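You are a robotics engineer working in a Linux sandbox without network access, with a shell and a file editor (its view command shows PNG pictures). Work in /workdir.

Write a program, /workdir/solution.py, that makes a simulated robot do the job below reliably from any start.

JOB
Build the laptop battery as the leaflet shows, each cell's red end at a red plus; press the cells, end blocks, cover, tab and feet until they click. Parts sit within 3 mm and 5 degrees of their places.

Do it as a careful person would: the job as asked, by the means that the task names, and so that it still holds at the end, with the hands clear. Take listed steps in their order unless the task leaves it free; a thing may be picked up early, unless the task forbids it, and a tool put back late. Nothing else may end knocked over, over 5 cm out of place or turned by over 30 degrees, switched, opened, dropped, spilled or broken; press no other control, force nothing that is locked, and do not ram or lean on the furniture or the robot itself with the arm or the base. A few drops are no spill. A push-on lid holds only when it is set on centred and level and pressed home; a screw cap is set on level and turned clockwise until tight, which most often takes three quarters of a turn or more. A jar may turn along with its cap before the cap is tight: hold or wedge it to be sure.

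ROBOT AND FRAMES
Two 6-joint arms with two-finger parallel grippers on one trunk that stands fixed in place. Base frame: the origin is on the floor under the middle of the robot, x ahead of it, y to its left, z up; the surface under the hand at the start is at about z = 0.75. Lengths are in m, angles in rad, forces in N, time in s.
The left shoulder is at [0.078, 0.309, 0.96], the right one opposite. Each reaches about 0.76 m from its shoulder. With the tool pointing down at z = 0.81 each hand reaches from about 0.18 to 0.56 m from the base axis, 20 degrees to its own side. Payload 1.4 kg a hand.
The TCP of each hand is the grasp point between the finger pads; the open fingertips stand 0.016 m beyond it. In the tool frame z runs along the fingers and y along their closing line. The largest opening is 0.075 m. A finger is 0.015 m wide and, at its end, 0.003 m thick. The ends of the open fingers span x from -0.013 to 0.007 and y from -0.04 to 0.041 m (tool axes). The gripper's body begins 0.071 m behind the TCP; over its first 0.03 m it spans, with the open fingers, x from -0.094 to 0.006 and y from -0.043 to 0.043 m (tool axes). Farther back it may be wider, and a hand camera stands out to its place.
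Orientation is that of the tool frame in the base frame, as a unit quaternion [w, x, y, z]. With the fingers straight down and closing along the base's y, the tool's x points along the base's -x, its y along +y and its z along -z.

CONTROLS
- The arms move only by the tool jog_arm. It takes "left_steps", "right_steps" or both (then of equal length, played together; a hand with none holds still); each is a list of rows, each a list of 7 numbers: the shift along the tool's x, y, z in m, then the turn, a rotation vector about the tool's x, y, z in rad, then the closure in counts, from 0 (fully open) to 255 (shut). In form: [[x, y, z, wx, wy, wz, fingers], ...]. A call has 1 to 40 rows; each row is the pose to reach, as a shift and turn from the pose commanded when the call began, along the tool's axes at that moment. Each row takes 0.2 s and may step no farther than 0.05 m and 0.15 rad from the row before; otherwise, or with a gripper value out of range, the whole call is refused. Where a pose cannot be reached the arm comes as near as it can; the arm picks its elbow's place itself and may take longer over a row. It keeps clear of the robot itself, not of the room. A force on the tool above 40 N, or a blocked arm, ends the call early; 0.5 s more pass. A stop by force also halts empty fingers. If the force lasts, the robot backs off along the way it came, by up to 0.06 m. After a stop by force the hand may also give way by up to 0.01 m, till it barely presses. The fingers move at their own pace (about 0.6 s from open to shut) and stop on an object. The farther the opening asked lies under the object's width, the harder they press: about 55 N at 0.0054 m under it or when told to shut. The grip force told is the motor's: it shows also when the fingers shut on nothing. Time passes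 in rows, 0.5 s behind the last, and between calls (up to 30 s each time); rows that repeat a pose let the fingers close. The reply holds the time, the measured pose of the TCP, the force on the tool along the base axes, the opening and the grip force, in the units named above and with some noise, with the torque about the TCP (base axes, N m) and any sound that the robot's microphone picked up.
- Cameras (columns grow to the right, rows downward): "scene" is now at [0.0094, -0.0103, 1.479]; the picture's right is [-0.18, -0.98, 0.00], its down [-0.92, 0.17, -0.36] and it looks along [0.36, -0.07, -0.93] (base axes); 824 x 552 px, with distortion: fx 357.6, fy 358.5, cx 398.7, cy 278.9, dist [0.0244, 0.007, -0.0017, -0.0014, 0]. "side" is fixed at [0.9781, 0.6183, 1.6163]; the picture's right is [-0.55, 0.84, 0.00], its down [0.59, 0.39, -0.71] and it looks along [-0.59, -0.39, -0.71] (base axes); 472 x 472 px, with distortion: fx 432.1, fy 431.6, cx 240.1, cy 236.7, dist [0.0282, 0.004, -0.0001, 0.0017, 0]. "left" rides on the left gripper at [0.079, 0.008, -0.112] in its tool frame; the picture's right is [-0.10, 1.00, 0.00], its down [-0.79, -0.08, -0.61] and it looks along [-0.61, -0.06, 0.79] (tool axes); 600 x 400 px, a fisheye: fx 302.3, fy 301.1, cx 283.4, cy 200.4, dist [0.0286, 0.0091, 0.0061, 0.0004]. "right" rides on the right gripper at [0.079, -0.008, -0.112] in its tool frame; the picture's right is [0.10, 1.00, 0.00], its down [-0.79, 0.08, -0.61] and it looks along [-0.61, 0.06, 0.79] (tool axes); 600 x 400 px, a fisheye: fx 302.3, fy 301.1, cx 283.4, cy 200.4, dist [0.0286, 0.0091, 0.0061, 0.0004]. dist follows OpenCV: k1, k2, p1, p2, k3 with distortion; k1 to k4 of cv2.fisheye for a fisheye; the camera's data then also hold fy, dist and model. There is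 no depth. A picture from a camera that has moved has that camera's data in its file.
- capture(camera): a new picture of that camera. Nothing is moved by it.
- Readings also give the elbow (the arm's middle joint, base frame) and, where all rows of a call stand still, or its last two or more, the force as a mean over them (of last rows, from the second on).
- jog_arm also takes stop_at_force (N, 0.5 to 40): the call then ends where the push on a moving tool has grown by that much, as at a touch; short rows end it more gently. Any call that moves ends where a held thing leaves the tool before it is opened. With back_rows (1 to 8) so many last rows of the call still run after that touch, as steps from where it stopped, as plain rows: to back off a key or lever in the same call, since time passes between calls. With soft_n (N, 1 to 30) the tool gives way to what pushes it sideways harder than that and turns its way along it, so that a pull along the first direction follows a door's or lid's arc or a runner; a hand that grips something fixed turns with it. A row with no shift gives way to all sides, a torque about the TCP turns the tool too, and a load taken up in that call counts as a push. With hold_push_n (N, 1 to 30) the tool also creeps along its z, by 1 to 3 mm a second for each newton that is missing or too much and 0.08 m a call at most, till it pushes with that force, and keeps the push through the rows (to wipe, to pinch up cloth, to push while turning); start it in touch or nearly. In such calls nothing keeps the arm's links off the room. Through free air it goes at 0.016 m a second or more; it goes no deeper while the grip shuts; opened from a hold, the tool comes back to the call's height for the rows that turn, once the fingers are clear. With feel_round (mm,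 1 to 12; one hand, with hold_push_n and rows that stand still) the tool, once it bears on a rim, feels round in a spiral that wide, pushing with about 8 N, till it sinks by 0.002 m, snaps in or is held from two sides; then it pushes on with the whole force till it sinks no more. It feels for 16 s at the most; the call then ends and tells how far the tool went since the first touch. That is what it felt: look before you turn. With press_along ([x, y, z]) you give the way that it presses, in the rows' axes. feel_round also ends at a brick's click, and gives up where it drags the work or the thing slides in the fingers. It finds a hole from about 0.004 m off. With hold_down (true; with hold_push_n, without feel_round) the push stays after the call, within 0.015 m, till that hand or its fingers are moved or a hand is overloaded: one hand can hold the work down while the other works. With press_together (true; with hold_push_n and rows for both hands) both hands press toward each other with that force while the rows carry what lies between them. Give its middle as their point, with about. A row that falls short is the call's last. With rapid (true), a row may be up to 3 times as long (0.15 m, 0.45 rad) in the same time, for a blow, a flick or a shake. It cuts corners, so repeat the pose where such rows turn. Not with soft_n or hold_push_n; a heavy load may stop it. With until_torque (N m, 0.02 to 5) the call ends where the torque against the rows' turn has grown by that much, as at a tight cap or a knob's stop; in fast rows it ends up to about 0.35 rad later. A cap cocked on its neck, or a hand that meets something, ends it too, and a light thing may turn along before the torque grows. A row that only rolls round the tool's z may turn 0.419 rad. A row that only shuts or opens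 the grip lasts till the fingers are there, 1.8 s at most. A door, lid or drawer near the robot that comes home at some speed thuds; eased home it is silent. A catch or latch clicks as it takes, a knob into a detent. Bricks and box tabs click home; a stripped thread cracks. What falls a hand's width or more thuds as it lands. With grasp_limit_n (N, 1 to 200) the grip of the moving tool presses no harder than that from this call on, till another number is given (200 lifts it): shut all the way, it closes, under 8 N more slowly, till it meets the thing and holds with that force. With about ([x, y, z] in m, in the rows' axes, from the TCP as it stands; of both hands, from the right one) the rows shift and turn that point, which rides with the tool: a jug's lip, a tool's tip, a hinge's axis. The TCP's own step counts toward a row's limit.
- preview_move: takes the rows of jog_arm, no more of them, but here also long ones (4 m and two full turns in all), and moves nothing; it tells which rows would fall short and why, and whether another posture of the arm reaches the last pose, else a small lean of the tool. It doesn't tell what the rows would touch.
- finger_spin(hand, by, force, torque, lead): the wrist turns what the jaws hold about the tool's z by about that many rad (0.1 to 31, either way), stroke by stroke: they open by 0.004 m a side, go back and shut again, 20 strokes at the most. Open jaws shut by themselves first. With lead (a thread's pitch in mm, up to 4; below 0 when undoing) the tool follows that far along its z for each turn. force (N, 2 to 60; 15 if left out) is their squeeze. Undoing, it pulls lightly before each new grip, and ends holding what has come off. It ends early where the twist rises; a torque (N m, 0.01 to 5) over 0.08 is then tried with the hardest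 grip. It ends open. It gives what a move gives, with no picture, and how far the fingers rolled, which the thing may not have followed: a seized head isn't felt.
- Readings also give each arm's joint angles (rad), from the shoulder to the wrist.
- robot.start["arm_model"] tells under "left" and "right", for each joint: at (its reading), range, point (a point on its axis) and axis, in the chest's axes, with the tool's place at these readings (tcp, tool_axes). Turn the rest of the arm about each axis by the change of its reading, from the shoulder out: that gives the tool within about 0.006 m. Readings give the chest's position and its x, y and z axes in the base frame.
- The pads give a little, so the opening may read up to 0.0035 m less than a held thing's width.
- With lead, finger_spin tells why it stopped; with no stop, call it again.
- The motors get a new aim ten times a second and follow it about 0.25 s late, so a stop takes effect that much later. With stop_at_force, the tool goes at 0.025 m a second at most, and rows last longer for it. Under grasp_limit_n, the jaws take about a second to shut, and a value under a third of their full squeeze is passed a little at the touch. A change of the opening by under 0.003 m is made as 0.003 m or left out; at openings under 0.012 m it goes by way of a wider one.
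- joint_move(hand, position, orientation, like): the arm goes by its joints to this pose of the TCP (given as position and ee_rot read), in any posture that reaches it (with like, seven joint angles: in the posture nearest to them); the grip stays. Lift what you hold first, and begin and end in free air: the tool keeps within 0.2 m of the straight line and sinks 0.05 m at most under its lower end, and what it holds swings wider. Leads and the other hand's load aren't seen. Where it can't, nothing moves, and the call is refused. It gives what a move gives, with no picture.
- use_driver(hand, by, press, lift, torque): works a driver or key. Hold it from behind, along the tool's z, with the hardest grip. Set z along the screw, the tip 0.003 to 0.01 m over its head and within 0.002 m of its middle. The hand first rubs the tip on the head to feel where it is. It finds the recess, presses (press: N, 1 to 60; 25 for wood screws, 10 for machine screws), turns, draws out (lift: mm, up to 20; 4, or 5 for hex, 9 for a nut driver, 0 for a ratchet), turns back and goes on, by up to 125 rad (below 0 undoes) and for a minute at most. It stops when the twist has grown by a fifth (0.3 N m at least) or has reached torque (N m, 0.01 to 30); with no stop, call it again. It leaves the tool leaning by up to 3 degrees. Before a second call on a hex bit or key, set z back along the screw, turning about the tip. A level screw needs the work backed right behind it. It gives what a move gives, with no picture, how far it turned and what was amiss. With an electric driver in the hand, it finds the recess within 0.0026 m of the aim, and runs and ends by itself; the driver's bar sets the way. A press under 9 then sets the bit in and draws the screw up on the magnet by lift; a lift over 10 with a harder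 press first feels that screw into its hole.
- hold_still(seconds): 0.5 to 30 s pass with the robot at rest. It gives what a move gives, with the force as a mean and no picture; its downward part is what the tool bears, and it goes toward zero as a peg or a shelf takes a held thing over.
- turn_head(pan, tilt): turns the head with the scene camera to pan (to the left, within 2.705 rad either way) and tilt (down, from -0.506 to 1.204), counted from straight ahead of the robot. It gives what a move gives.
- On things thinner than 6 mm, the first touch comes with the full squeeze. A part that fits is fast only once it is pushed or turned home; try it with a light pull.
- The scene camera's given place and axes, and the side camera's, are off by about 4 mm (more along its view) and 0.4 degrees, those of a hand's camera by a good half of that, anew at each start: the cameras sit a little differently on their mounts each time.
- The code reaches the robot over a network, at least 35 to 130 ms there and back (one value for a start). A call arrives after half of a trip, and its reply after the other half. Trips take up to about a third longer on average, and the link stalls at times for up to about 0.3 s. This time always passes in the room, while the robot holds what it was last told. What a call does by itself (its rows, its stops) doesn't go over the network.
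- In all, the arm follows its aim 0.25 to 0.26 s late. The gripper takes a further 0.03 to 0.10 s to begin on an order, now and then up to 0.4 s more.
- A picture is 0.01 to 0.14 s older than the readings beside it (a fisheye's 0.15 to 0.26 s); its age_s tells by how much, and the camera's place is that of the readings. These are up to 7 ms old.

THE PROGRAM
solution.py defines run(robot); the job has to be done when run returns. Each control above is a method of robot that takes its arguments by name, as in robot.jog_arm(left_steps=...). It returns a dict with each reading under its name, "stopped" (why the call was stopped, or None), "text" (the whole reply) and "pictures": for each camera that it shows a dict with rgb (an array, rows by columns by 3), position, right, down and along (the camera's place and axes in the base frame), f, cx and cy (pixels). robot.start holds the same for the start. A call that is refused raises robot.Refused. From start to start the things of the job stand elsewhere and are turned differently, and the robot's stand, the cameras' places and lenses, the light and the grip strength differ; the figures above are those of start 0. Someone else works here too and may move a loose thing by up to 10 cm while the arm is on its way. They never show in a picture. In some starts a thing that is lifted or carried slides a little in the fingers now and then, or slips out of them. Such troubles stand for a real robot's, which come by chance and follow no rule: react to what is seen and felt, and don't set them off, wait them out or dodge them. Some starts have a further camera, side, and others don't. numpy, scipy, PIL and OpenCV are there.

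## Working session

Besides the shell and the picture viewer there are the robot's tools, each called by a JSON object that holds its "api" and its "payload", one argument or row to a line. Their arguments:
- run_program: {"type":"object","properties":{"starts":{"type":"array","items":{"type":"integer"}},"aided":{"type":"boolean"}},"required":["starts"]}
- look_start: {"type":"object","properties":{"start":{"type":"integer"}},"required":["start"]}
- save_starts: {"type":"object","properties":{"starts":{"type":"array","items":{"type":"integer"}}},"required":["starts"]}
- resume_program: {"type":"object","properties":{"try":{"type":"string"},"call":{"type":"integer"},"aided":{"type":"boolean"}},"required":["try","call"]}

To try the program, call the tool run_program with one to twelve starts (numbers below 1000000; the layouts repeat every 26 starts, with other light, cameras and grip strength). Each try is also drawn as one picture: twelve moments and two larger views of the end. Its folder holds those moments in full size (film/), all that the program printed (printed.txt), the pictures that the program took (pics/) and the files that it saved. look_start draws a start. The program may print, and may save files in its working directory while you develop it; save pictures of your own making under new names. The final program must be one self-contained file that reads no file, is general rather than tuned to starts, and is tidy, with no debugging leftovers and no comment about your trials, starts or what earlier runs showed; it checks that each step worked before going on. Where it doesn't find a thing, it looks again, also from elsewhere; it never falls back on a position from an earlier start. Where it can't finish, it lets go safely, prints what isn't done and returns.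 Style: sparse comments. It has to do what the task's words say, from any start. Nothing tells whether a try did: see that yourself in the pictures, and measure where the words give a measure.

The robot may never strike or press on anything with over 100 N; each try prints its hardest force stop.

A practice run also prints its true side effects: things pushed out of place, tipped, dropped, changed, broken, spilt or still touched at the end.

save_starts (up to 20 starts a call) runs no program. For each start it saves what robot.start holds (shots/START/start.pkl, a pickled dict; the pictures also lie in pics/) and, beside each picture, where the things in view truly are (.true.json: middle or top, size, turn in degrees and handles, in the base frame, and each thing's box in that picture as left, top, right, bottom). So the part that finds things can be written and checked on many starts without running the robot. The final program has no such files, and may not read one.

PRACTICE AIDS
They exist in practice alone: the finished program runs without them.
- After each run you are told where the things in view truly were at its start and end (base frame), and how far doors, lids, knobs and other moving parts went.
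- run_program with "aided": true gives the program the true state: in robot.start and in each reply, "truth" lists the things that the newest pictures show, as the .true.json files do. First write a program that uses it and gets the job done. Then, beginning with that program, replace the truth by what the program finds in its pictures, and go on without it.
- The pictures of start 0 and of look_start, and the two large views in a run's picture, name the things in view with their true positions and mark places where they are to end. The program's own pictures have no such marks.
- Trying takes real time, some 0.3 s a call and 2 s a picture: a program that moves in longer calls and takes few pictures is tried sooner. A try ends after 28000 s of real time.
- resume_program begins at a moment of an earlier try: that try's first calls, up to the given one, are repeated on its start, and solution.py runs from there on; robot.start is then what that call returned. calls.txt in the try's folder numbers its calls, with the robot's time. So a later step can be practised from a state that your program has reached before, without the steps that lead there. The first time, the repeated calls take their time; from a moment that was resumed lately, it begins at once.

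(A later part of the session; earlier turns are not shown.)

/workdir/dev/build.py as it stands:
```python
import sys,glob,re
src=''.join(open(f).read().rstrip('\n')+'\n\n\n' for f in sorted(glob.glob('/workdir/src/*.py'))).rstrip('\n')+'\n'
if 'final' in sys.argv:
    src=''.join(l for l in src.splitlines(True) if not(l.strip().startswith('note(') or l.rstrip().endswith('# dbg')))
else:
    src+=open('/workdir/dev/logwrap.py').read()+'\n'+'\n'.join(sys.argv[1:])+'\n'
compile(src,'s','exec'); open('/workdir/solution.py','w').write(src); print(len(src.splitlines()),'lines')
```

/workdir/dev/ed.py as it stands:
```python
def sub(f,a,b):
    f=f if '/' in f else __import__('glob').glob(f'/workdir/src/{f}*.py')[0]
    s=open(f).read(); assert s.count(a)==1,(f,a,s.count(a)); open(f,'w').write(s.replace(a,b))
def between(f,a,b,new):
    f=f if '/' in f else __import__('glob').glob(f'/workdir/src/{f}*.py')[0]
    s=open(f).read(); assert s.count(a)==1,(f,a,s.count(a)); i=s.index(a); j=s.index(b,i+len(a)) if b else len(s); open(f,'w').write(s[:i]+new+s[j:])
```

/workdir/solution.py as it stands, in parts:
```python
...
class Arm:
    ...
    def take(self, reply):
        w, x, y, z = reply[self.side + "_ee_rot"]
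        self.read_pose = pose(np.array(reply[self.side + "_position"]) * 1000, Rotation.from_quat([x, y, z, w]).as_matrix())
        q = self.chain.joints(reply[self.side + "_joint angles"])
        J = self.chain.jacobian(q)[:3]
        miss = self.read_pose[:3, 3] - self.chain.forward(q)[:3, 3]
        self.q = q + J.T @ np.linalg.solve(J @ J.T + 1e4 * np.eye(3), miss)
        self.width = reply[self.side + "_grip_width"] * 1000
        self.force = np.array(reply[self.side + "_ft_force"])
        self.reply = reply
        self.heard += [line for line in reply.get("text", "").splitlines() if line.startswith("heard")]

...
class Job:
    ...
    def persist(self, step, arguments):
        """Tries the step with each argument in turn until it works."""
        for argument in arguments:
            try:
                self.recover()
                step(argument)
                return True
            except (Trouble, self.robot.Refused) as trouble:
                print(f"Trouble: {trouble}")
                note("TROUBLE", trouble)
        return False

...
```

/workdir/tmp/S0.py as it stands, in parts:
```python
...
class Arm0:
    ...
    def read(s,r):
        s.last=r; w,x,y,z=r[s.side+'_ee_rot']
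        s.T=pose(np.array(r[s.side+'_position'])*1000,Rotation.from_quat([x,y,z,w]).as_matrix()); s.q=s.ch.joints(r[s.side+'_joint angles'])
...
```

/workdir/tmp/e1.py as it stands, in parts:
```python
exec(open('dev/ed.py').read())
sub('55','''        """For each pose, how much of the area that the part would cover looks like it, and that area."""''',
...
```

```bash
cd /workdir && python3 - <<'E'
exec(open('dev/ed.py').read())
sub('90',"except (Trouble, self.robot.Refused) as trouble:","except (Trouble, self.robot.Refused, ValueError) as trouble:")
E
python3 dev/build.py final && python3 - <<'E'
import ast,collections,re
src=open('solution.py').read(); t=ast.parse(src)
loads=collections.Counter(); stores=set()
for n in ast.walk(t):
    if isinstance(n,ast.Name): (loads.update([n.id]) if isinstance(n.ctx,ast.Load) else stores.add(n.id))
    if isinstance(n,ast.Attribute): (loads.update([n.attr]) if isinstance(n.ctx,ast.Load) else stores.add(n.attr))
    if isinstance(n,(ast.FunctionDef,ast.ClassDef)): stores.add(n.name)
    if isinstance(n,ast.alias): stores.add((n.asname or n.name).split('.')[0])
print('unused',[s for s in stores if not loads[s]])
for f in ast.walk(t):
    if isinstance(f,ast.FunctionDef):
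        st={n.id for n in ast.walk(f) if isinstance(n,ast.Name) and isinstance(n.ctx,ast.Store)}|{a.arg for a in f.args.args}
        ld={n.id for n in ast.walk(f) if isinstance(n,ast.Name) and isinstance(n.ctx,ast.Load)}
        u=st-ld-{'_','self'}
        if u: print(f.name,u)
print(max(map(len,src.splitlines())), sum(len(l)>130 for l in src.splitlines()), re.findall(r'note\(|dbg|truth|open\(|pickle',src))
E
cat src/10_math.py src/20_kin.py | head -140; grep -n "#" solution.py | grep -v "# ----" | cut -c1-170
```

```text
2056 lines
unused ['_']
149 27 []
"""Builds the laptop battery of the leaflet with two arms.

Lengths are in mm. The work frame has its origin on the mat under the middle of the
shell: x runs along the shell toward the blue block, y away from the robot, z up.
"""
import contextlib
import copy
import functools
import itertools

import cv2
import numpy as np
from scipy import ndimage
from scipy.spatial import ConvexHull
from scipy.spatial.transform import Rotation

DEG = np.pi / 180
EX, EY, EZ = np.eye(3)


# ---------------------------------------------------------------- poses

def pose(shift=(0, 0, 0), turn=None):
    """A 4x4 pose from a shift and a rotation vector or matrix."""
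    T = np.eye(4)
    T[:3, 3] = shift
    if turn is not None:
        T[:3, :3] = turn if np.ndim(turn) == 2 else cv2.Rodrigues(np.array(turn, float))[0]
    return T


def turned(axis, angle):
    return pose(turn=np.asarray(axis) * angle)


def raised(T, height):
    return pose((0, 0, height)) @ T


def inv(T):
    return np.linalg.inv(T)


def apply(T, points):
    return np.asarray(points, float) @ T[:3, :3].T + T[:3, 3]


def unit(v):
    return v / np.maximum(np.linalg.norm(v, axis=-1, keepdims=True), 1e-9)


def norm(v):
    return np.linalg.norm(v, axis=-1)


def nudged(T, step):
    """T shifted and turned about its own origin, both along the outer axes."""
    return pose(T[:3, 3] + step[:3], pose(turn=step[3:])[:3, :3] @ T[:3, :3])


def offset(A, B):
    """The step for which nudged(B, step) is A."""
    return np.r_[A[:3, 3] - B[:3, 3], Rotation.from_matrix(A[:3, :3] @ B[:3, :3].T).as_rotvec()]


def spread(shift, turn_deg):
    """The covariance of a step with these standard deviations."""
    return np.diag(np.r_[np.ones(3) * shift, np.full(3, DEG) * turn_deg] ** 2)


def plausible(step, cov):
    return step @ np.linalg.solve(cov, step) < 25
# ---------------------------------------------------------------- kinematics

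UPPER_ARM, FOREARM, FOREARM_BEND, WRIST_LINK = 264.0, np.hypot(60, 245), np.arctan2(60, 245), 74.0
WRIST_TO_TCP = np.array([44.0, 0, 166.2])
HAND_BALLS, BALL_RADII = np.array([(-41, 0, -62), (-24, 0, -16), (88, 0, -117)]), np.array([82, 63, 26])
JOINT_LOW = np.array([-2.5, -1.535, 0.30, -1.535, -1.535, -2.059])
JOINT_HIGH = np.array([2.5, 2.059, 3.054, 1.535, 1.535, 2.059])


class Chain:
    """One arm's kinematics in the base frame; the left arm's joints are mirrored onto the right's."""

    def __init__(self, side):
        self.sign = 1 if side == "right" else -1
        self.root = np.array([60.0, -300.0 * self.sign, 960.0])

    def joints(self, reading):
        a, s = reading, self.sign
        return np.array([s * a[0], a[1], a[3], a[4], s * (a[5] - np.pi / 2), s * a[6]])

    def frames(self, q):
        links = (self.root, (20, 0, 0), (0, 0, UPPER_ARM), (-60, 0, 245), (0, 0, WRIST_LINK), (0, 0, 0))
        T, points, axes = np.eye(4), [], []
        for link, axis, angle in zip(links, (EZ, EY, EY, EY, EX, EZ), q):
            T = T @ pose(link, axis * angle)
            points.append(T[:3, 3])
            axes.append(T[:3, :3] @ axis)
        return T @ pose(WRIST_TO_TCP), np.array(points), np.array(axes)

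    def forward(self, q):
        return self.frames(q)[0]

    def jacobian(self, q):
        T, points, axes = self.frames(q)
        return np.vstack([np.cross(axes, T[:3, 3] - points).T, axes.T])

    def room(self, T):
        """How far the hand stays from the robot's platform and shoulder, for one pose or a stack of them."""
        x, y, z = np.moveaxis(HAND_BALLS @ np.swapaxes(T[..., :3, :3], -1, -2) + T[..., None, :3, 3], -1, 0)
        platform = np.stack([x - 153, np.abs(y) - 423, z - 842], -1)
        shoulder = np.stack([np.hypot(x - self.root[0], y - self.root[1]) - 51, z - 980], -1)
        return np.min(np.minimum(norm(np.maximum(platform, 0)), norm(np.maximum(shoulder, 0))) - BALL_RADII, -1)

    def inverse(self, T):
        """Joint angles for one pose or a stack of them; NaN where the arm is too short."""
        R = T[..., :3, :3]
        wrist = T[..., :3, 3] - R @ WRIST_TO_TCP - self.root
        q1 = np.arctan2(wrist[..., 1], wrist[..., 0])
        c, s = np.cos(q1)[..., None], np.sin(q1)[..., None]
        ahead, aside = c * R[..., 0, :] + s * R[..., 1, :], c * R[..., 1, :] - s * R[..., 0, :]
        pitch = np.arctan2(ahead[..., 2], R[..., 2, 2]) % (2 * np.pi)
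        out = np.hypot(wrist[..., 0], wrist[..., 1]) - 20 - WRIST_LINK * np.sin(pitch)
        up = wrist[..., 2] - WRIST_LINK * np.cos(pitch)
        cosine = (out ** 2 + up ** 2 - UPPER_ARM ** 2 - FOREARM ** 2) / (2 * UPPER_ARM * FOREARM)
        bend = np.arccos(np.where(np.abs(cosine) <= 1, cosine, np.nan))
        q2 = np.arctan2(out, up) - np.arctan2(FOREARM * np.sin(bend), UPPER_ARM + FOREARM * np.cos(bend))
        q3 = bend + FOREARM_BEND
        q5 = -np.arcsin(np.clip(aside[..., 2], -1, 1))
        return np.stack([q1, q2, q3, pitch - q2 - q3, q5, np.arctan2(aside[..., 0], aside[..., 1])], -1)


1167:            if after.score > before.score or before.count < 40:  # else it is the shell that has moved
1220:# How far the fingertips stay above a part's underside when they close along its x or y.
1327:        ample = np.where(grasps.widths > 60, 0.5, 6) if self.kind is CELL else 2.5  # fingers beside a cell catch the shell's walls
1770:        if kind is not FOOT:  # grey on grey shows too little
1845:            if abs(lean) > 0.22 and seat.kind not in (GAUGE, BLOCK):  # a leaning tool can drag a part, but hardly shove it
1854:                sunk = apply(arm.tool, HAND_POINTS)[:, 2].min() < 21  # a finger between two parts would prise one out
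1945:            if part.tries > 4 and part.kind in (FOOT, GAUGE):  # it may be no more than a pale patch
1975:            if part.presses % 2 == 0 and part.kind in (FOOT, TAB):  # these look the same upside down, but then never click
```

```bash
cd /workdir && python3 - <<'E'
import ast,collections
t=ast.parse(open('solution.py').read())
ld={n.attr for n in ast.walk(t) if isinstance(n,ast.Attribute) and isinstance(n.ctx,ast.Load)}
st={n.attr for n in ast.walk(t) if isinstance(n,ast.Attribute) and not isinstance(n.ctx,ast.Load)}
m={f.name for c in ast.walk(t) if isinstance(c,ast.ClassDef) for f in c.body if isinstance(f,ast.FunctionDef)}
print(st-ld,m-ld)
E
cat src/30_solid.py src/50_vision.py
```

```text
{'force'} set()
# ---------------------------------------------------------------- solids

class Solid:
    """A coloured convex body, used both to predict pictures and to keep clear of things."""

    def __init__(self, corners, colour):
        self.corners, self.colour = np.array(corners, float), colour
        hull = ConvexHull(self.corners)
        _, first, face = np.unique(hull.equations.round(4) + 0.0, axis=0, return_index=True, return_inverse=True)
        self.normals, self.offsets = hull.equations[first, :3], hull.equations[first, 3]
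        self.edges = np.array([[*np.delete(simplex, k), face[i], face[j]]
                               for i, simplex in enumerate(hull.simplices)
                               for k, j in enumerate(hull.neighbors[i]) if face[i] < face[j]])
        self.sharp = np.sum(self.normals[self.edges[:, 2]] * self.normals[self.edges[:, 3]], 1) < 0.5
        self.middle = self.corners.mean(0)
        self.radius = norm(self.corners - self.middle).max()

    def moved(self, T):
        new = copy.copy(self)
        new.corners, new.middle = apply(T, self.corners), apply(T, self.middle)
        new.normals = self.normals @ T[:3, :3].T
        new.offsets = self.offsets - new.normals @ T[:3, 3]
        return new

    def distance(self, points):
        return (self.normals @ points.T + self.offsets[:, None]).max(0)

    def edges_from(self, eye):
        front = (self.normals @ eye + self.offsets > 0)[self.edges[:, 2:]]
        return self.corners[self.edges[(front[:, 0] != front[:, 1]) | (front[:, 0] & self.sharp), :2]]


def box(x, y, z, colour=None):
    return Solid(list(itertools.product(x, y, z)), colour)


def both(half, middle=0.0):
    return middle - half, middle + half


def rounded_box(x, y, z, cut, colour):
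    ring = [*itertools.product(both(x), both(y - cut)), *itertools.product(both(x - cut), both(y))]
    return Solid([(*p, h) for p in ring for h in z], colour)


def rod(x, radius, colour):
    angles = np.arange(24) * np.pi / 12
    return Solid([(end, radius * np.cos(a), radius * np.sin(a)) for end in x for a in angles], colour)


def moved(solids, T):
    return [solid.moved(T) for solid in solids]


def shade(normals):
    return 0.5 + 0.5 * np.maximum(normals[..., 2:], -0.2)


def cast(solids, eye, rays):
    """Depth, shaded colour (NaN where unknown) and index of the first solid on each ray."""
    depth, colour, index = np.full(len(rays), np.inf), np.full((len(rays), 3), np.nan), np.full(len(rays), -1)
    for i, solid in enumerate(solids):
        toward = solid.middle - eye
        near = np.flatnonzero(toward @ toward - (rays @ toward) ** 2 < solid.radius ** 2)
        if not len(near):
            continue
        slope = solid.normals @ rays[near].T + 1e-12
        reach = -(solid.normals @ eye + solid.offsets)[:, None] / slope
        entries = np.where(slope < 0, reach, -np.inf)
        enter = entries.max(0)
        hit = (enter > 0) & (enter < np.where(slope > 0, reach, np.inf).min(0)) & (enter < depth[near])
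        depth[near[hit]], index[near[hit]] = enter[hit], i
        light = shade(solid.normals[entries[:, hit].argmax(0)])
        colour[near[hit]] = np.nan if solid.colour is None else light * solid.colour
    return depth, colour, index


def clearance(points, solids, enough=30.0):
    """The least distance of the points from the solids, negative inside, at most `enough`."""
    low, high = points.min(0), points.max(0)
    for solid in solids:
        if np.all(solid.corners.min(0) < high + max(enough, 0)) and np.all(solid.corners.max(0) > low - max(enough, 0)):
            enough = min(enough, solid.distance(points).min())
    return enough


# ---------------------------------------------------------------- vision

TONE_AXES = np.array([[1 / 3, 1 / 3, 1 / 3], [1.3, 0, -1.3], [-0.75, 1.5, -0.75]], np.float32)


def tone(rgb):
    """Log brightness, warmth and greenness: their differences do not depend on the light."""
    return np.log(rgb + 10) @ TONE_AXES.T


def told_pose(picture):
    axes = np.column_stack([picture["right"], picture["down"], picture["along"]])
    return pose(np.array(picture["position"]) * 1000, Rotation.from_matrix(axes).as_matrix())


class View:
    """A picture, its lens and the camera's pose T."""

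    def __init__(self, picture, T):
        self.rgb, self.T = np.asarray(picture["rgb"], np.float32), T
        self.focal = np.array([picture["f"], picture.get("fy", picture["f"])])
        self.centre = np.array([picture["cx"], picture["cy"]])
        self.lens = np.array(picture.get("dist", np.zeros(5)))
        self.fisheye = picture.get("model") == "fisheye"
        self.hidden = np.zeros(self.rgb.shape[:2], np.uint8)

    @property
    def eye(self):
        return self.T[:3, 3]

    def project(self, points):
        x, y, z = np.moveaxis((points - self.eye) @ self.T[:3, :3], -1, 0)
        k = self.lens
        if self.fisheye:
            r = np.maximum(np.hypot(x, y), 1e-9)
            angle = np.arctan2(r, z)
            scale = angle * np.polyval([*k[::-1], 1], angle ** 2) / r
            return np.stack([x * scale, y * scale], -1) * self.focal + self.centre
        x, y = np.clip([x, y] / np.maximum(z, 1e-6), -3, 3)
        r2 = x * x + y * y
        scale = np.polyval([k[4], k[1], k[0], 1], r2) + 2 * (k[2] * y + k[3] * x)
        return np.stack([x * scale + k[3] * r2, y * scale + k[2] * r2], -1) * self.focal + self.centre

    def hide(self, solids, margin):
        """Marks the pixels that the solids cover."""
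        self.hidden[:] = 0
        for solid in solids:
            ends = solid.corners[solid.edges[:, :2]]
            pixels = self.project(np.linspace(ends[:, 0], ends[:, 1], 5).reshape(-1, 3))
            cv2.fillConvexPoly(self.hidden, cv2.convexHull(np.clip(pixels, -3000, 3000).round().astype(np.int32)), 1)
        self.hidden = cv2.dilate(self.hidden, np.ones((2 * margin + 1,) * 2, np.uint8))

    def sample(self, pixels):
        """Colours at a 2-d array of pixels, and which of them are in clear view."""
        pixels = pixels.astype(np.float32)
        rgb = cv2.remap(self.rgb, pixels, None, cv2.INTER_LINEAR, borderMode=cv2.BORDER_REPLICATE)
        return rgb, cv2.remap(self.hidden, pixels, None, cv2.INTER_NEAREST, borderValue=1) == 0


class Outline:
    """Points on the visible edges of some solids, and the picture's profile across each."""

    def __init__(self, view, solids, others, pivot, cov, spacing):
        ends = np.concatenate([solid.edges_from(view.eye) for solid in solids])
        along = ends[:, 1] - ends[:, 0]
        nearest = np.clip(np.sum((view.eye - ends[:, 0]) * along, 1) / norm(along) ** 2, 0, 1)
        distance = norm(ends[:, 0] + nearest[:, None] * along - view.eye)
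        count = np.round(norm(along) * view.focal[0] / distance / spacing + 0.2).astype(int)
        edge = np.repeat(np.arange(len(ends)), count)
        share = (np.arange(len(edge)) - (np.cumsum(count) - count)[edge] + 0.5) / count[edge]
        points, along = ends[edge, 0] + share[:, None] * along[edge], unit(along[edge])
        pixels = view.project(points)
        tangent = unit(view.project(points + 0.1 * along) - pixels)
        cells = np.c_[pixels // (0.8 * spacing), np.abs(tangent[:, 0]) > 0.7]
        keep = np.unique(cells, axis=0, return_index=True)[1]
        keep = keep[np.all((pixels[keep] > 3) & (pixels[keep] < np.array(view.hidden.shape[::-1]) - 4), 1)]
        keep = keep[view.hidden[pixels[keep, 1].astype(int), pixels[keep, 0].astype(int)] == 0]

        sight = points[keep] - view.eye
        across = unit(np.cross(sight, along[keep]))
        aside = across * norm(sight)[:, None] * 1.2 / view.focal[0]
        depth, colour, _ = cast(solids + others, view.eye, unit(np.vstack([sight, sight - aside, sight + aside])))
        depth, colour = depth.reshape(3, -1), tone(colour).reshape(3, -1, 3)
        step = colour[2] - colour[1]
        good = (depth[0] > norm(sight) - 0.7) & (depth.min(0) > norm(sight) - 12) & ~(norm(step) < 0.25)
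        keep, across, self.step = keep[good], across[good], step[good]
        self.points, self.pixels, tangent = points[keep], pixels[keep], tangent[keep]
        self.count = len(keep)
        if not self.count:
            return
        normal = tangent[:, ::-1] * (-1, 1)
        gain = np.sum((view.project(self.points + 0.1 * across) - self.pixels) * normal, 1) / 0.1
        self.normal = normal * np.sign(gain)[:, None]
        self.jacobian = np.abs(gain)[:, None] * np.c_[across, np.cross(self.points - pivot, across)]
        sigma = np.sqrt(np.sum(self.jacobian @ cov * self.jacobian, 1))
        self.range = int(np.clip(3 * np.median(sigma), 3, 70)) + 4
        self.read_profiles(view, tangent)

    def read_profiles(self, view, tangent):
        self.offsets = np.arange(-self.range, self.range + 1)
        lines = self.pixels[:, None] + self.offsets[:, None] * self.normal[:, None]
        samples = [view.sample(lines + shift * tangent[:, None]) for shift in (-1, 0, 1)]
        rgb = np.mean([s[0] for s in samples], 0)
        clear = ndimage.minimum_filter1d(samples[1][1], 5, axis=1)
        change = ndimage.correlate1d(tone(rgb), [-0.5, -0.5, 0, 0.5, 0.5], axis=1)
        size = norm(change) + 1e-6
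        known = np.isfinite(self.step[:, :1])
        agree = np.where(known, np.maximum(np.sum(change * unit(self.step)[:, None], 2), 0) / size, 0.8)
        scale = np.where(known, 0.06 + 0.3 * norm(self.step)[:, None], 0.4)
        self.response = np.tanh(size * agree / scale) * agree ** 2 * clear
        self.slope = norm(ndimage.correlate1d(rgb, [-0.25, -0.75, 0, 0.75, 0.25], axis=1))

    def search(self, mean, cov):
        """The step, within the prior, that lays the most edge points on fitting edges."""
        rng, root = np.random.default_rng(0), np.linalg.cholesky(cov)
        rows = rng.permutation(self.count)[:350]
        centre, shape = np.zeros(6), np.eye(6) * 1.2
        for _ in range(7):
            trials = centre + rng.standard_normal((700, 6)) @ shape.T
            shifts = (mean + trials @ root.T) @ self.jacobian[rows].T
            width = max(np.median(shifts.std(0)) / 3, 0.7)
            wide = ndimage.maximum_filter1d(self.response[rows], 2 * int(width / 1.5) + 1, axis=1)
            wide = np.pad(ndimage.gaussian_filter1d(wide, width, axis=1), ((0, 0), (1, 1)))
            columns = np.clip(np.round(shifts).astype(int) + self.range + 1, 0, 2 * self.range + 2)
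            score = wide[np.arange(len(rows)), columns].mean(1) - 0.002 * np.sum(trials ** 2, 1)
            best = trials[np.argsort(-score)[:35]]
            centre, shape = best[:12].mean(0), np.linalg.cholesky(1.2 * np.cov(best.T) + 1e-6 * np.eye(6))
        return mean + root @ centre

    def nearest_edges(self, expected, slack):
        """For each profile the place and strength of the best edge near the expected place."""
        before, here, after = self.slope[:, :-2], self.slope[:, 1:-1], self.slope[:, 2:]
        places = self.offsets[1:-1] + np.clip(0.5 * (after - before) / (2 * here - before - after + 1e-6), -0.5, 0.5)
        strength = self.response[:, 1:-1] * ((here > before) & (here >= after))
        pick = np.arange(self.count), np.argmax(strength / (1 + ((places - expected[:, None]) / slack) ** 2), 1)
        return places[pick], strength[pick]

    def refine(self, mean, cov, slack):
        """Robust least squares: the step, its covariance and the share of the edges found."""
        step, prior = np.zeros(6), np.linalg.inv(cov)
        for width in np.geomspace(slack, 0.9, 5):
            places, strength = self.nearest_edges(self.jacobian @ step, 1.5 * width)
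            self.weight = strength / (1 + ((places - self.jacobian @ step) / width) ** 2) ** 2
            weighted = self.jacobian.T * self.weight / (0.5 + self.weight.sum() / 100)
            information = prior + weighted @ self.jacobian
            step = np.linalg.solve(information, prior @ mean + weighted @ places)
        found = strength * np.exp(-0.5 * (places - self.jacobian @ step) ** 2)
        return step, np.linalg.inv(information), found.mean()


class Fit:
    """A pose, its covariance, and how well and at how many points the picture bears it out."""

    def __init__(self, T, cov, score=0.0, count=0):
        self.T, self.cov, self.score, self.count = T, cov, score, count


def align(view, model, prior, cov, others=(), spacing=3.0, search=True):
    """Moves the model from its prior pose until its edges lie on those of the picture."""
    fit = Fit(prior, cov)
    for slack in ((None, 4.0, 1.5) if search else (3.0, 1.5)):
        outline = Outline(view, moved(model, fit.T), list(others), fit.T[:3, 3], cov * (slack is None), spacing)
        if outline.count < 8:
            return Fit(prior, cov)
        if slack is None:
            fit = Fit(nudged(fit.T, outline.search(np.zeros(6), cov)), cov)
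        else:
            step, after, score = outline.refine(offset(prior, fit.T), cov, slack)
            fit = Fit(nudged(fit.T, step), after, score, outline.count)
    return fit
```

```bash
cd /workdir && python3 - <<'E'
exec(open('dev/ed.py').read())
sub('60','        self.force = np.array(reply[self.side + "_ft_force"])\n','')
s=open('src/50_vision.py').read().replace('self.weight','weight'); open('src/50_vision.py','w').write(s)
E
python3 dev/build.py final && cp solution.py tmp/sol052.py && grep -n "\.weight\|\.force" solution.py | cut -c1-120; python3 -c "
import solution; print('ok')"; sed -n '/def build/,$p' solution.py; rm -rf __pycache__
```

```text
2055 lines
1200:        self.weight = 3.0 if kind in (GAUGE, BLOCK) else 0.5 if kind is CELL else 1.5 * self.clicks
1822:        legs += [(moved_on, 0.3 * drag - seat.weight * EZ, 2), (T, 0.3 * drag - seat.weight * EZ, 5), (T, np.zeros(
ok
    def build(self):
        if not self.persist(self.scene.get_bearings, (0.0, -0.3, 0.3)):
            return
        for _ in range(2 * len(SEATS)):
            seat = next(iter(self.scene.empty), None)
            if not (seat and self.persist(functools.partial(self.fill, seat), range(14))):
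                return
            self.persist(self.secure, [seat] * 3)


def run(robot):
    job = Job(robot)
    job.build()
    job.persist(job.scene.park, [None] * 3)
    empty = job.scene.empty
    print("Not done: " + ", ".join(seat.name for seat in empty) if empty else "The battery is built.")
```

```bash
cd /workdir && cmp solution.py tmp/sol052.py && echo same && ls runs | tail -2
```

```text
same
051_start197
051_start198
```

{"api": "run_program", "payload": {
  "starts": [200,201,202,203,204,205,206,207,208,209,210,211],
  "aided": false
}}

```text
start 200: the program ran to its end; ended at 866 s after 466 calls; force stops 0; side effects: none; picture: runs/052_start200/film.png
truly, at the start (base frame, m): red protection board middle [0.596, -0.349, 0.759], turned -6.0 degrees; yellow thermal cutout middle [0.476, -0.369, 0.759], turned 43.0 degrees; green round cell middle [0.433, 0.283, 0.771], turned -172.0 degrees; green round cell middle [0.451, 0.169, 0.769], turned 96.0 degrees; green round cell middle [0.499, 0.27, 0.769], turned 96.0 degrees; green round cell middle [0.509, 0.175, 0.769], turned -84.0 degrees; green round cell middle [0.556, 0.306, 0.77], turned 131.0 degrees; green round cell middle [0.56, 0.236, 0.769], turned 5.0 degrees; blue contact block middle [0.636, -0.129, 0.767], turned -177.0 degrees; white charge gauge middle [0.529, -0.205, 0.767], turned 100.0 degrees; black battery cover middle [0.469, -0.012, 0.768], turned -84.0 degrees; orange release tab middle [0.534, -0.288, 0.765], turned 152.0 degrees; grey battery foot middle [0.588, -0.259, 0.765], turned 26.0 degrees; grey battery foot middle [0.412, -0.182, 0.755], turned -175.0 degrees; battery leaflet middle [0.509, 0.58, 0.883], turned -64.0 degrees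; top key middle [0.65, 0.366, 0.774], slid to -0.0 (shut 0.0, open 0.002)
truly, at the end (base frame, m): red protection board middle [0.565, 0.028, 0.772], turned 96.0 degrees; yellow thermal cutout middle [0.574, -0.07, 0.772], turned 95.0 degrees; green round cell middle [0.585, 0.0, 0.772], turned -85.0 degrees; green round cell middle [0.551, -0.003, 0.772], turned -85.0 degrees; green round cell middle [0.544, 0.065, 0.772], turned -84.0 degrees; green round cell middle [0.578, 0.069, 0.772], turned -85.0 degrees; green round cell middle [0.558, -0.072, 0.772], turned -85.0 degrees; green round cell middle [0.592, -0.069, 0.772], turned -84.0 degrees; blue contact block middle [0.579, -0.117, 0.773], turned 94.0 degrees; white charge gauge middle [0.557, 0.113, 0.773], turned 95.0 degrees; black battery cover middle [0.568, -0.002, 0.779], turned -84.0 degrees; orange release tab middle [0.581, 0.0, 0.79], turned 94.0 degrees; grey battery foot middle [0.576, -0.083, 0.79], turned 95.0 degrees; grey battery foot middle [0.56, 0.08, 0.79], turned -84.0 degrees; battery leaflet middle [0.509, 0.58, 0.883], turned -64.0 degrees
truly, parts that move: top key slides from 0 (shut) to 2 (open) mm: -0 at the start, -0 to -0 on the way, -0 at the end; f five key slides from 0 (shut) to 2 (open) mm: -0 at the start, -0 to -0 on the way, -0 at the end; f four key slides from 0 (shut) to 2 (open) mm: -0 at the start, -0 to -0 on the way, -0 at the end; louder button slides from 0 (shut) to 1 (open) mm: -0 at the start, -0 to -0 on the way, -0 at the end; quieter button slides from 0 (shut) to 1 (open) mm: -0 at the start, -0 to -0 on the way, -0 at the end; pgup key slides from 0 (shut) to 2 (open) mm: -0 at the start, -0 to -0 on the way, -0 at the end; f two key slides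 from 0 (shut) to 2 (open) mm: -0 at the start, -0 to -0 on the way, -0 at the end; brk key slides from 0 (shut) to 2 (open) mm: -0 at the start, -0 to -0 on the way, -0 at the end
The battery is built.

start 201: the program ran to its end; ended at 975 s after 518 calls; force stops 1, the hardest at 51 N; side effects: none; picture: runs/052_start201/film.png
truly, at the start (base frame, m): red protection board middle [0.429, -0.423, 0.768], turned -89.0 degrees; yellow thermal cutout middle [0.511, -0.279, 0.769], turned -169.0 degrees; green round cell middle [0.53, 0.163, 0.771], turned 61.0 degrees; green round cell middle [0.52, 0.082, 0.769], turned 84.0 degrees; green round cell middle [0.588, 0.171, 0.769], turned 84.0 degrees; green round cell middle [0.578, 0.076, 0.769], turned -96.0 degrees; green round cell middle [0.638, 0.181, 0.771], turned -133.0 degrees; green round cell middle [0.636, 0.07, 0.769], turned -96.0 degrees; blue contact block middle [0.587, -0.445, 0.757], turned -110.0 degrees; white charge gauge middle [0.484, -0.442, 0.757], turned -119.0 degrees; black battery cover middle [0.502, -0.1, 0.768], turned -96.0 degrees; orange release tab middle [0.42, -0.188, 0.755], turned -128.0 degrees; grey battery foot middle [0.531, -0.386, 0.765], turned 109.0 degrees; grey battery foot middle [0.661, -0.207, 0.763], turned 126.0 degrees; battery leaflet middle [0.657, 0.47, 0.883], turned -76.0 degrees
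truly, at the end (base frame, m): red protection board middle [0.603, -0.08, 0.772], turned -96.0 degrees; yellow thermal cutout middle [0.593, -0.178, 0.772], turned -96.0 degrees; green round cell middle [0.589, -0.04, 0.772], turned -96.0 degrees; green round cell middle [0.61, -0.181, 0.772], turned -96.0 degrees; green round cell middle [0.582, -0.109, 0.772], turned -97.0 degrees; green round cell middle [0.624, -0.043, 0.773], turned -95.0 degrees; green round cell middle [0.576, -0.177, 0.772], turned -96.0 degrees; green round cell middle [0.617, -0.112, 0.772], turned -96.0 degrees; blue contact block middle [0.588, -0.225, 0.773], turned -96.0 degrees; white charge gauge middle [0.611, 0.005, 0.773], turned -95.0 degrees; black battery cover middle [0.6, -0.11, 0.779], turned -96.0 degrees; orange release tab middle [0.613, -0.112, 0.79], turned -95.0 degrees; grey battery foot middle [0.608, -0.029, 0.79], turned 83.0 degrees; grey battery foot middle [0.591, -0.192, 0.79], turned 82.0 degrees
truly, parts that move: power button slides from 0 (shut) to 1 (open) mm: -0 at the start, -0 to -0 on the way, -0 at the end; f five key slides from 0 (shut) to 2 (open) mm: -0 at the start, -0 to -0 on the way, -0 at the end; louder button slides from 0 (shut) to 1 (open) mm: -0 at the start, -0 to -0 on the way, -0 at the end; quieter button slides from 0 (shut) to 1 (open) mm: -0 at the start, -0 to -0 on the way, -0 at the end; fan wheel turns from 0 (shut) to 360 (open) degrees: -0 at the start, -0 to -0 on the way, -0 at the end; f two key slides from 0 (shut) to 2 (open) mm: -0 at the start, -0 to -0 on the way, -0 at the end; f one key slides from 0 (shut) to 2 (open) mm: -0 at the start, -0 to -0 on the way, -0 at the end; f six key slides from 0 (shut) to 2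 (open) mm: -0 at the start, -0 to -0 on the way, -0 at the end
The battery is built.

start 202: the program ran to its end; ended at 789 s after 421 calls; force stops 0; side effects: none; picture: runs/052_start202/film.png
truly, at the start (base frame, m): red protection board middle [0.516, -0.361, 0.759], turned -151.0 degrees; yellow thermal cutout middle [0.33, -0.317, 0.759], turned -129.0 degrees; green round cell middle [0.296, 0.278, 0.769], turned -48.0 degrees; green round cell middle [0.342, 0.173, 0.769], turned 97.0 degrees; green round cell middle [0.356, 0.265, 0.769], turned 101.0 degrees; green round cell middle [0.4, 0.179, 0.769], turned -83.0 degrees; green round cell middle [0.461, 0.321, 0.769], turned -19.0 degrees; green round cell middle [0.457, 0.186, 0.769], turned -83.0 degrees; blue contact block middle [0.563, -0.263, 0.766], turned 132.0 degrees; white charge gauge middle [0.402, -0.19, 0.767], turned -157.0 degrees; black battery cover middle [0.364, -0.008, 0.768], turned -83.0 degrees; orange release tab middle [0.36, -0.21, 0.765], turned -40.0 degrees; grey battery foot middle [0.304, -0.069, 0.755], turned 73.0 degrees; grey battery foot middle [0.531, -0.064, 0.765], turned -21.0 degrees; battery mat board middle [0.422, -0.001, 0.758], turned -83.0 degrees; grey battery shell middle [0.461, 0.003, 0.768], turned -83.0 degrees
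truly, at the end (base frame, m): red protection board middle [0.458, 0.033, 0.772], turned -83.0 degrees; yellow thermal cutout middle [0.469, -0.064, 0.772], turned -83.0 degrees; green round cell middle [0.47, 0.074, 0.772], turned -83.0 degrees; green round cell middle [0.452, -0.067, 0.772], turned -83.0 degrees; green round cell middle [0.444, 0.001, 0.772], turned -83.0 degrees; green round cell middle [0.478, 0.005, 0.772], turned -83.0 degrees; green round cell middle [0.436, 0.07, 0.772], turned -83.0 degrees; green round cell middle [0.486, -0.063, 0.772], turned -84.0 degrees; blue contact block middle [0.475, -0.111, 0.773], turned 98.0 degrees; white charge gauge middle [0.447, 0.118, 0.773], turned -82.0 degrees; black battery cover middle [0.461, 0.003, 0.779], turned -83.0 degrees; orange release tab middle [0.474, 0.005, 0.79], turned -85.0 degrees; grey battery foot middle [0.471, -0.078, 0.79], turned 96.0 degrees; grey battery foot middle [0.451, 0.085, 0.79], turned -85.0 degrees; battery leaflet middle [0.391, 0.585, 0.883], turned -63.0 degrees; top key middle [0.537, 0.373, 0.774], slid to -0.0 (shut 0.0, open 0.002)
truly, parts that move: top key slides from 0 (shut) to 2 (open) mm: -0 at the start, -0 to -0 on the way, -0 at the end; ins key slides from 0 (shut) to 2 (open) mm: -0 at the start, -0 to -0 on the way, -0 at the end; f five key slides from 0 (shut) to 2 (open) mm: -0 at the start, -0 to -0 on the way, -0 at the end; f four key slides from 0 (shut) to 2 (open) mm: -0 at the start, -0 to -0 on the way, -0 at the end; louder button slides from 0 (shut) to 1 (open) mm: -0 at the start, -0 to -0 on the way, -0 at the end; quieter button slides from 0 (shut) to 1 (open) mm: -0 at the start, -0 to -0 on the way, -0 at the end; f one key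 slides from 0 (shut) to 2 (open) mm: -0 at the start, -0 to -0 on the way, -0 at the end; f two key slides from 0 (shut) to 2 (open) mm: -0 at the start, -0 to -0 on the way, -0 at the end
The battery is built.

start 203: the program ran to its end; ended at 1044 s after 548 calls; force stops 0; side effects: none; picture: runs/052_start203/film.png
truly, at the start (base frame, m): red protection board middle [0.576, -0.393, 0.769], turned 39.0 degrees; yellow thermal cutout middle [0.389, -0.276, 0.765], turned 178.0 degrees; green round cell middle [0.432, 0.188, 0.769], turned 81.0 degrees; green round cell middle [0.461, 0.059, 0.769], turned 87.0 degrees; green round cell middle [0.523, 0.152, 0.769], turned 87.0 degrees; green round cell middle [0.519, 0.057, 0.769], turned -93.0 degrees; green round cell middle [0.61, 0.179, 0.769], turned -43.0 degrees; green round cell middle [0.598, 0.065, 0.769], turned 109.0 degrees; blue contact block middle [0.375, -0.463, 0.757], turned 61.0 degrees; white charge gauge middle [0.389, -0.168, 0.762], turned -89.0 degrees; black battery cover middle [0.453, -0.123, 0.768], turned -93.0 degrees; orange release tab middle [0.392, -0.362, 0.763], turned 22.0 degrees; grey battery foot middle [0.514, -0.481, 0.755], turned -157.0 degrees; grey battery foot middle [0.402, -0.325, 0.765], turned 176.0 degrees; battery leaflet middle [0.576, 0.458, 0.883], turned -73.0 degrees; battery mat board middle [0.511, -0.125, 0.758], turned -93.0 degrees
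truly, at the end (base frame, m): red protection board middle [0.552, -0.097, 0.772], turned 88.0 degrees; yellow thermal cutout middle [0.548, -0.195, 0.772], turned 88.0 degrees; green round cell middle [0.565, -0.196, 0.772], turned -93.0 degrees; green round cell middle [0.568, -0.127, 0.772], turned -93.0 degrees; green round cell middle [0.534, -0.126, 0.772], turned -93.0 degrees; green round cell middle [0.571, -0.058, 0.772], turned -92.0 degrees; green round cell middle [0.537, -0.057, 0.772], turned -93.0 degrees; green round cell middle [0.53, -0.195, 0.772], turned -93.0 degrees; blue contact block middle [0.546, -0.242, 0.773], turned 87.0 degrees; white charge gauge middle [0.556, -0.011, 0.773], turned -94.0 degrees; black battery cover middle [0.551, -0.127, 0.779], turned -93.0 degrees; orange release tab middle [0.564, -0.127, 0.79], turned 87.0 degrees; grey battery foot middle [0.554, -0.045, 0.79], turned -93.0 degrees; grey battery foot middle [0.547, -0.209, 0.79], turned -94.0 degrees; battery leaflet middle [0.576, 0.458, 0.883], turned -73.0 degrees
truly, parts that move: power button slides from 0 (shut) to 1 (open) mm: -0 at the start, -0 to -0 on the way, -0 at the end; f five key slides from 0 (shut) to 2 (open) mm: -0 at the start, -0 to -0 on the way, -0 at the end; louder button slides from 0 (shut) to 1 (open) mm: -0 at the start, -0 to -0 on the way, -0 at the end; quieter button slides from 0 (shut) to 1 (open) mm: -0 at the start, -0 to -0 on the way, -0 at the end; f one key slides from 0 (shut) to 2 (open) mm: -0 at the start, -0 to -0 on the way, -0 at the end; f two key slides from 0 (shut) to 2 (open) mm: -0 at the start, -0 to -0 on the way, -0 at the end; fan wheel turns from 0 (shut) to 360 (open) degrees: -0 at the start,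 -0 to -0 on the way, -0 at the end; f six key slides from 0 (shut) to 2 (open) mm: -0 at the start, -0 to -0 on the way, -0 at the end
Trouble: the tab does not go in
The battery is built.

start 204: the program ran to its end; ended at 910 s after 478 calls; force stops 0; side effects: none; picture: runs/052_start204/film.png
truly, at the start (base frame, m): red protection board middle [0.615, -0.104, 0.76], turned -100.0 degrees; yellow thermal cutout middle [0.381, -0.328, 0.769], turned -17.0 degrees; green round cell middle [0.518, 0.155, 0.769], turned -111.0 degrees; green round cell middle [0.474, 0.082, 0.769], turned 81.0 degrees; green round cell middle [0.546, 0.168, 0.769], turned 81.0 degrees; green round cell middle [0.531, 0.073, 0.769], turned -99.0 degrees; green round cell middle [0.603, 0.159, 0.769], turned -99.0 degrees; green round cell middle [0.588, 0.064, 0.769], turned -99.0 degrees; blue contact block middle [0.484, -0.48, 0.757], turned -83.0 degrees; white charge gauge middle [0.567, -0.437, 0.763], turned 86.0 degrees; black battery cover middle [0.445, -0.098, 0.768], turned -99.0 degrees; orange release tab middle [0.361, -0.263, 0.761], turned -145.0 degrees; grey battery foot middle [0.337, -0.457, 0.755], turned -166.0 degrees; grey battery foot middle [0.407, -0.468, 0.755], turned 71.0 degrees; battery mat board middle [0.502, -0.107, 0.758], turned -99.0 degrees; grey battery shell middle [0.542, -0.113, 0.768], turned -99.0 degrees
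truly, at the end (base frame, m): red protection board middle [0.547, -0.083, 0.772], turned -99.0 degrees; yellow thermal cutout middle [0.531, -0.18, 0.772], turned -99.0 degrees; green round cell middle [0.548, -0.184, 0.772], turned -99.0 degrees; green round cell middle [0.514, -0.179, 0.772], turned -100.0 degrees; green round cell middle [0.525, -0.11, 0.772], turned -100.0 degrees; green round cell middle [0.57, -0.048, 0.772], turned -99.0 degrees; green round cell middle [0.536, -0.042, 0.772], turned -100.0 degrees; green round cell middle [0.559, -0.116, 0.772], turned -99.0 degrees; blue contact block middle [0.524, -0.227, 0.773], turned 80.0 degrees; white charge gauge middle [0.56, 0.001, 0.773], turned 81.0 degrees; black battery cover middle [0.542, -0.113, 0.779], turned -99.0 degrees; orange release tab middle [0.555, -0.115, 0.79], turned -100.0 degrees; grey battery foot middle [0.555, -0.032, 0.79], turned -99.0 degrees; grey battery foot middle [0.529, -0.194, 0.79], turned 80.0 degrees; battery leaflet middle [0.633, 0.465, 0.883], turned -79.0 degrees
truly, parts that move: f five key slides from 0 (shut) to 2 (open) mm: -0 at the start, -0 to -0 on the way, -0 at the end; f four key slides from 0 (shut) to 2 (open) mm: -0 at the start, -0 to -0 on the way, -0 at the end; louder button slides from 0 (shut) to 1 (open) mm: -0 at the start, -0 to -0 on the way, -0 at the end; quieter button slides from 0 (shut) to 1 (open) mm: -0 at the start, -0 to -0 on the way, -0 at the end; fan wheel turns from 0 (shut) to 360 (open) degrees: -0 at the start, -0 to -0 on the way, -0 at the end; f one key slides from 0 (shut) to 2 (open) mm: -0 at the start, -0 to -0 on the way, -0 at the end; power button slides from 0 (shut) to 1 (open) mm: -0 at the start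, -0 to -0 on the way, -0 at the end; f six key slides from 0 (shut) to 2 (open) mm: -0 at the start, -0 to -0 on the way, -0 at the end
The battery is built.

start 205: the program ran to its end; ended at 5531 s after 2026 calls; force stops 0; side effects: none; picture: runs/052_start205/film.png
truly, at the start (base frame, m): red protection board middle [0.468, -0.092, 0.769], turned 18.0 degrees; yellow thermal cutout middle [0.492, -0.276, 0.759], turned 154.0 degrees; green round cell middle [0.442, 0.367, 0.769], turned -85.0 degrees; green round cell middle [0.41, 0.278, 0.769], turned -10.0 degrees; green round cell middle [0.499, 0.371, 0.769], turned 95.0 degrees; green round cell middle [0.507, 0.275, 0.769], turned -85.0 degrees; green round cell middle [0.557, 0.376, 0.769], turned -85.0 degrees; green round cell middle [0.565, 0.28, 0.769], turned -85.0 degrees; blue contact block middle [0.452, -0.226, 0.767], turned 107.0 degrees; white charge gauge middle [0.537, -0.263, 0.757], turned -8.0 degrees; black battery cover middle [0.464, 0.09, 0.768], turned -85.0 degrees; orange release tab middle [0.431, -0.148, 0.763], turned 45.0 degrees; grey battery foot middle [0.652, 0.009, 0.758], turned -54.0 degrees; grey battery foot middle [0.584, -0.282, 0.755], turned 83.0 degrees; battery leaflet middle [0.517, 0.688, 0.883], turned -67.0 degrees
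truly, at the end (base frame, m): red protection board middle [0.559, 0.128, 0.772], turned -85.0 degrees; yellow thermal cutout middle [0.567, 0.03, 0.772], turned 95.0 degrees; green round cell middle [0.578, 0.099, 0.772], turned -86.0 degrees; green round cell middle [0.539, 0.165, 0.772], turned -86.0 degrees; green round cell middle [0.55, 0.027, 0.772], turned -85.0 degrees; green round cell middle [0.584, 0.03, 0.772], turned -86.0 degrees; green round cell middle [0.544, 0.096, 0.772], turned -86.0 degrees; green round cell middle [0.573, 0.168, 0.772], turned -85.0 degrees; blue contact block middle [0.57, -0.018, 0.773], turned 94.0 degrees; white charge gauge middle [0.552, 0.213, 0.773], turned 93.0 degrees; black battery cover middle [0.561, 0.098, 0.779], turned -86.0 degrees; orange release tab middle [0.43, -0.148, 0.762], turned 44.0 degrees; grey battery foot middle [0.669, 0.012, 0.758], turned 48.0 degrees; grey battery foot middle [0.555, 0.179, 0.79], turned -86.0 degrees; battery leaflet middle [0.517, 0.688, 0.883], turned -67.0 degrees
truly, parts that move: f five key slides from 0 (shut) to 2 (open) mm: -0 at the start, -0 to -0 on the way, -0 at the end; f four key slides from 0 (shut) to 2 (open) mm: -0 at the start, -0 to -0 on the way, -0 at the end; louder button slides from 0 (shut) to 1 (open) mm: -0 at the start, -0 to -0 on the way, -0 at the end; quieter button slides from 0 (shut) to 1 (open) mm: -0 at the start, -0 to -0 on the way, -0 at the end; fan wheel turns from 0 (shut) to 360 (open) degrees: -0 at the start, -0 to -0 on the way, -0 at the end; f two key slides from 0 (shut) to 2 (open) mm: -0 at the start, -0 to -0 on the way, -0 at the end; f one key slides from 0 (shut) to 2 (open) mm: -0 at the start, -0 to -0 on the way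, -0 at the end; mute button slides from 0 (shut) to 1 (open) mm: -0 at the start, -0 to -0 on the way, -0 at the end
Trouble: the left arm stopped short: stopped in row 4 (left hand): the held thing left the tool; the commanded pose is now the measured one
Trouble: the grasp of the foot failed
Trouble: no foot is to be seen
Trouble: no foot is to be seen
Trouble: no foot is to be seen
Trouble: no foot is to be seen
Trouble: no foot is to be seen
Trouble: no foot is to be seen
Trouble: no foot is to be seen
Trouble: no foot is to be seen
Trouble: no foot is to be seen
Trouble: no foot is to be seen
Trouble: no foot is to be seen
Trouble: no foot is to be seen
Trouble: no foot is to be seen
Not done: right foot, tab

start 206: the program ran to its end; ended at 1205 s after 593 calls; force stops 0; side effects: none; picture: runs/052_start206/film.png
truly, at the start (base frame, m): red protection board middle [0.513, -0.213, 0.769], turned -90.0 degrees; yellow thermal cutout middle [0.363, -0.408, 0.759], turned -141.0 degrees; green round cell middle [0.355, 0.234, 0.769], turned -89.0 degrees; green round cell middle [0.357, 0.138, 0.769], turned 91.0 degrees; green round cell middle [0.413, 0.235, 0.769], turned 91.0 degrees; green round cell middle [0.415, 0.139, 0.769], turned -89.0 degrees; green round cell middle [0.507, 0.227, 0.769], turned -105.0 degrees; green round cell middle [0.473, 0.14, 0.769], turned -89.0 degrees; blue contact block middle [0.415, -0.315, 0.767], turned 75.0 degrees; white charge gauge middle [0.304, -0.173, 0.763], turned -39.0 degrees; black battery cover middle [0.361, -0.044, 0.768], turned -89.0 degrees; orange release tab middle [0.339, -0.262, 0.765], turned 145.0 degrees; grey battery foot middle [0.598, -0.406, 0.755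], turned 127.0 degrees; grey battery foot middle [0.536, -0.033, 0.761], turned -92.0 degrees; battery mat board middle [0.419, -0.043, 0.758], turned -89.0 degrees; grey battery shell middle [0.459, -0.042, 0.768], turned -89.0 degrees
truly, at the end (base frame, m): red protection board middle [0.458, -0.012, 0.772], turned -89.0 degrees; yellow thermal cutout middle [0.46, -0.11, 0.772], turned -88.0 degrees; green round cell middle [0.477, -0.111, 0.772], turned -90.0 degrees; green round cell middle [0.443, -0.112, 0.772], turned -89.0 degrees; green round cell middle [0.441, -0.043, 0.772], turned -88.0 degrees; green round cell middle [0.475, 0.027, 0.772], turned -89.0 degrees; green round cell middle [0.44, 0.026, 0.772], turned -89.0 degrees; green round cell middle [0.476, -0.042, 0.772], turned -89.0 degrees; blue contact block middle [0.461, -0.158, 0.773], turned 90.0 degrees; white charge gauge middle [0.456, 0.073, 0.773], turned 91.0 degrees; black battery cover middle [0.459, -0.042, 0.779], turned -89.0 degrees; orange release tab middle [0.472, -0.042, 0.79], turned 92.0 degrees; grey battery foot middle [0.46, -0.124, 0.79], turned 91.0 degrees; grey battery foot middle [0.457, 0.04, 0.79], turned -90.0 degrees; battery leaflet middle [0.447, 0.543, 0.883], turned -69.0 degrees; top key middle [0.572, 0.319, 0.774], slid to -0.0 (shut 0.0, open 0.002)
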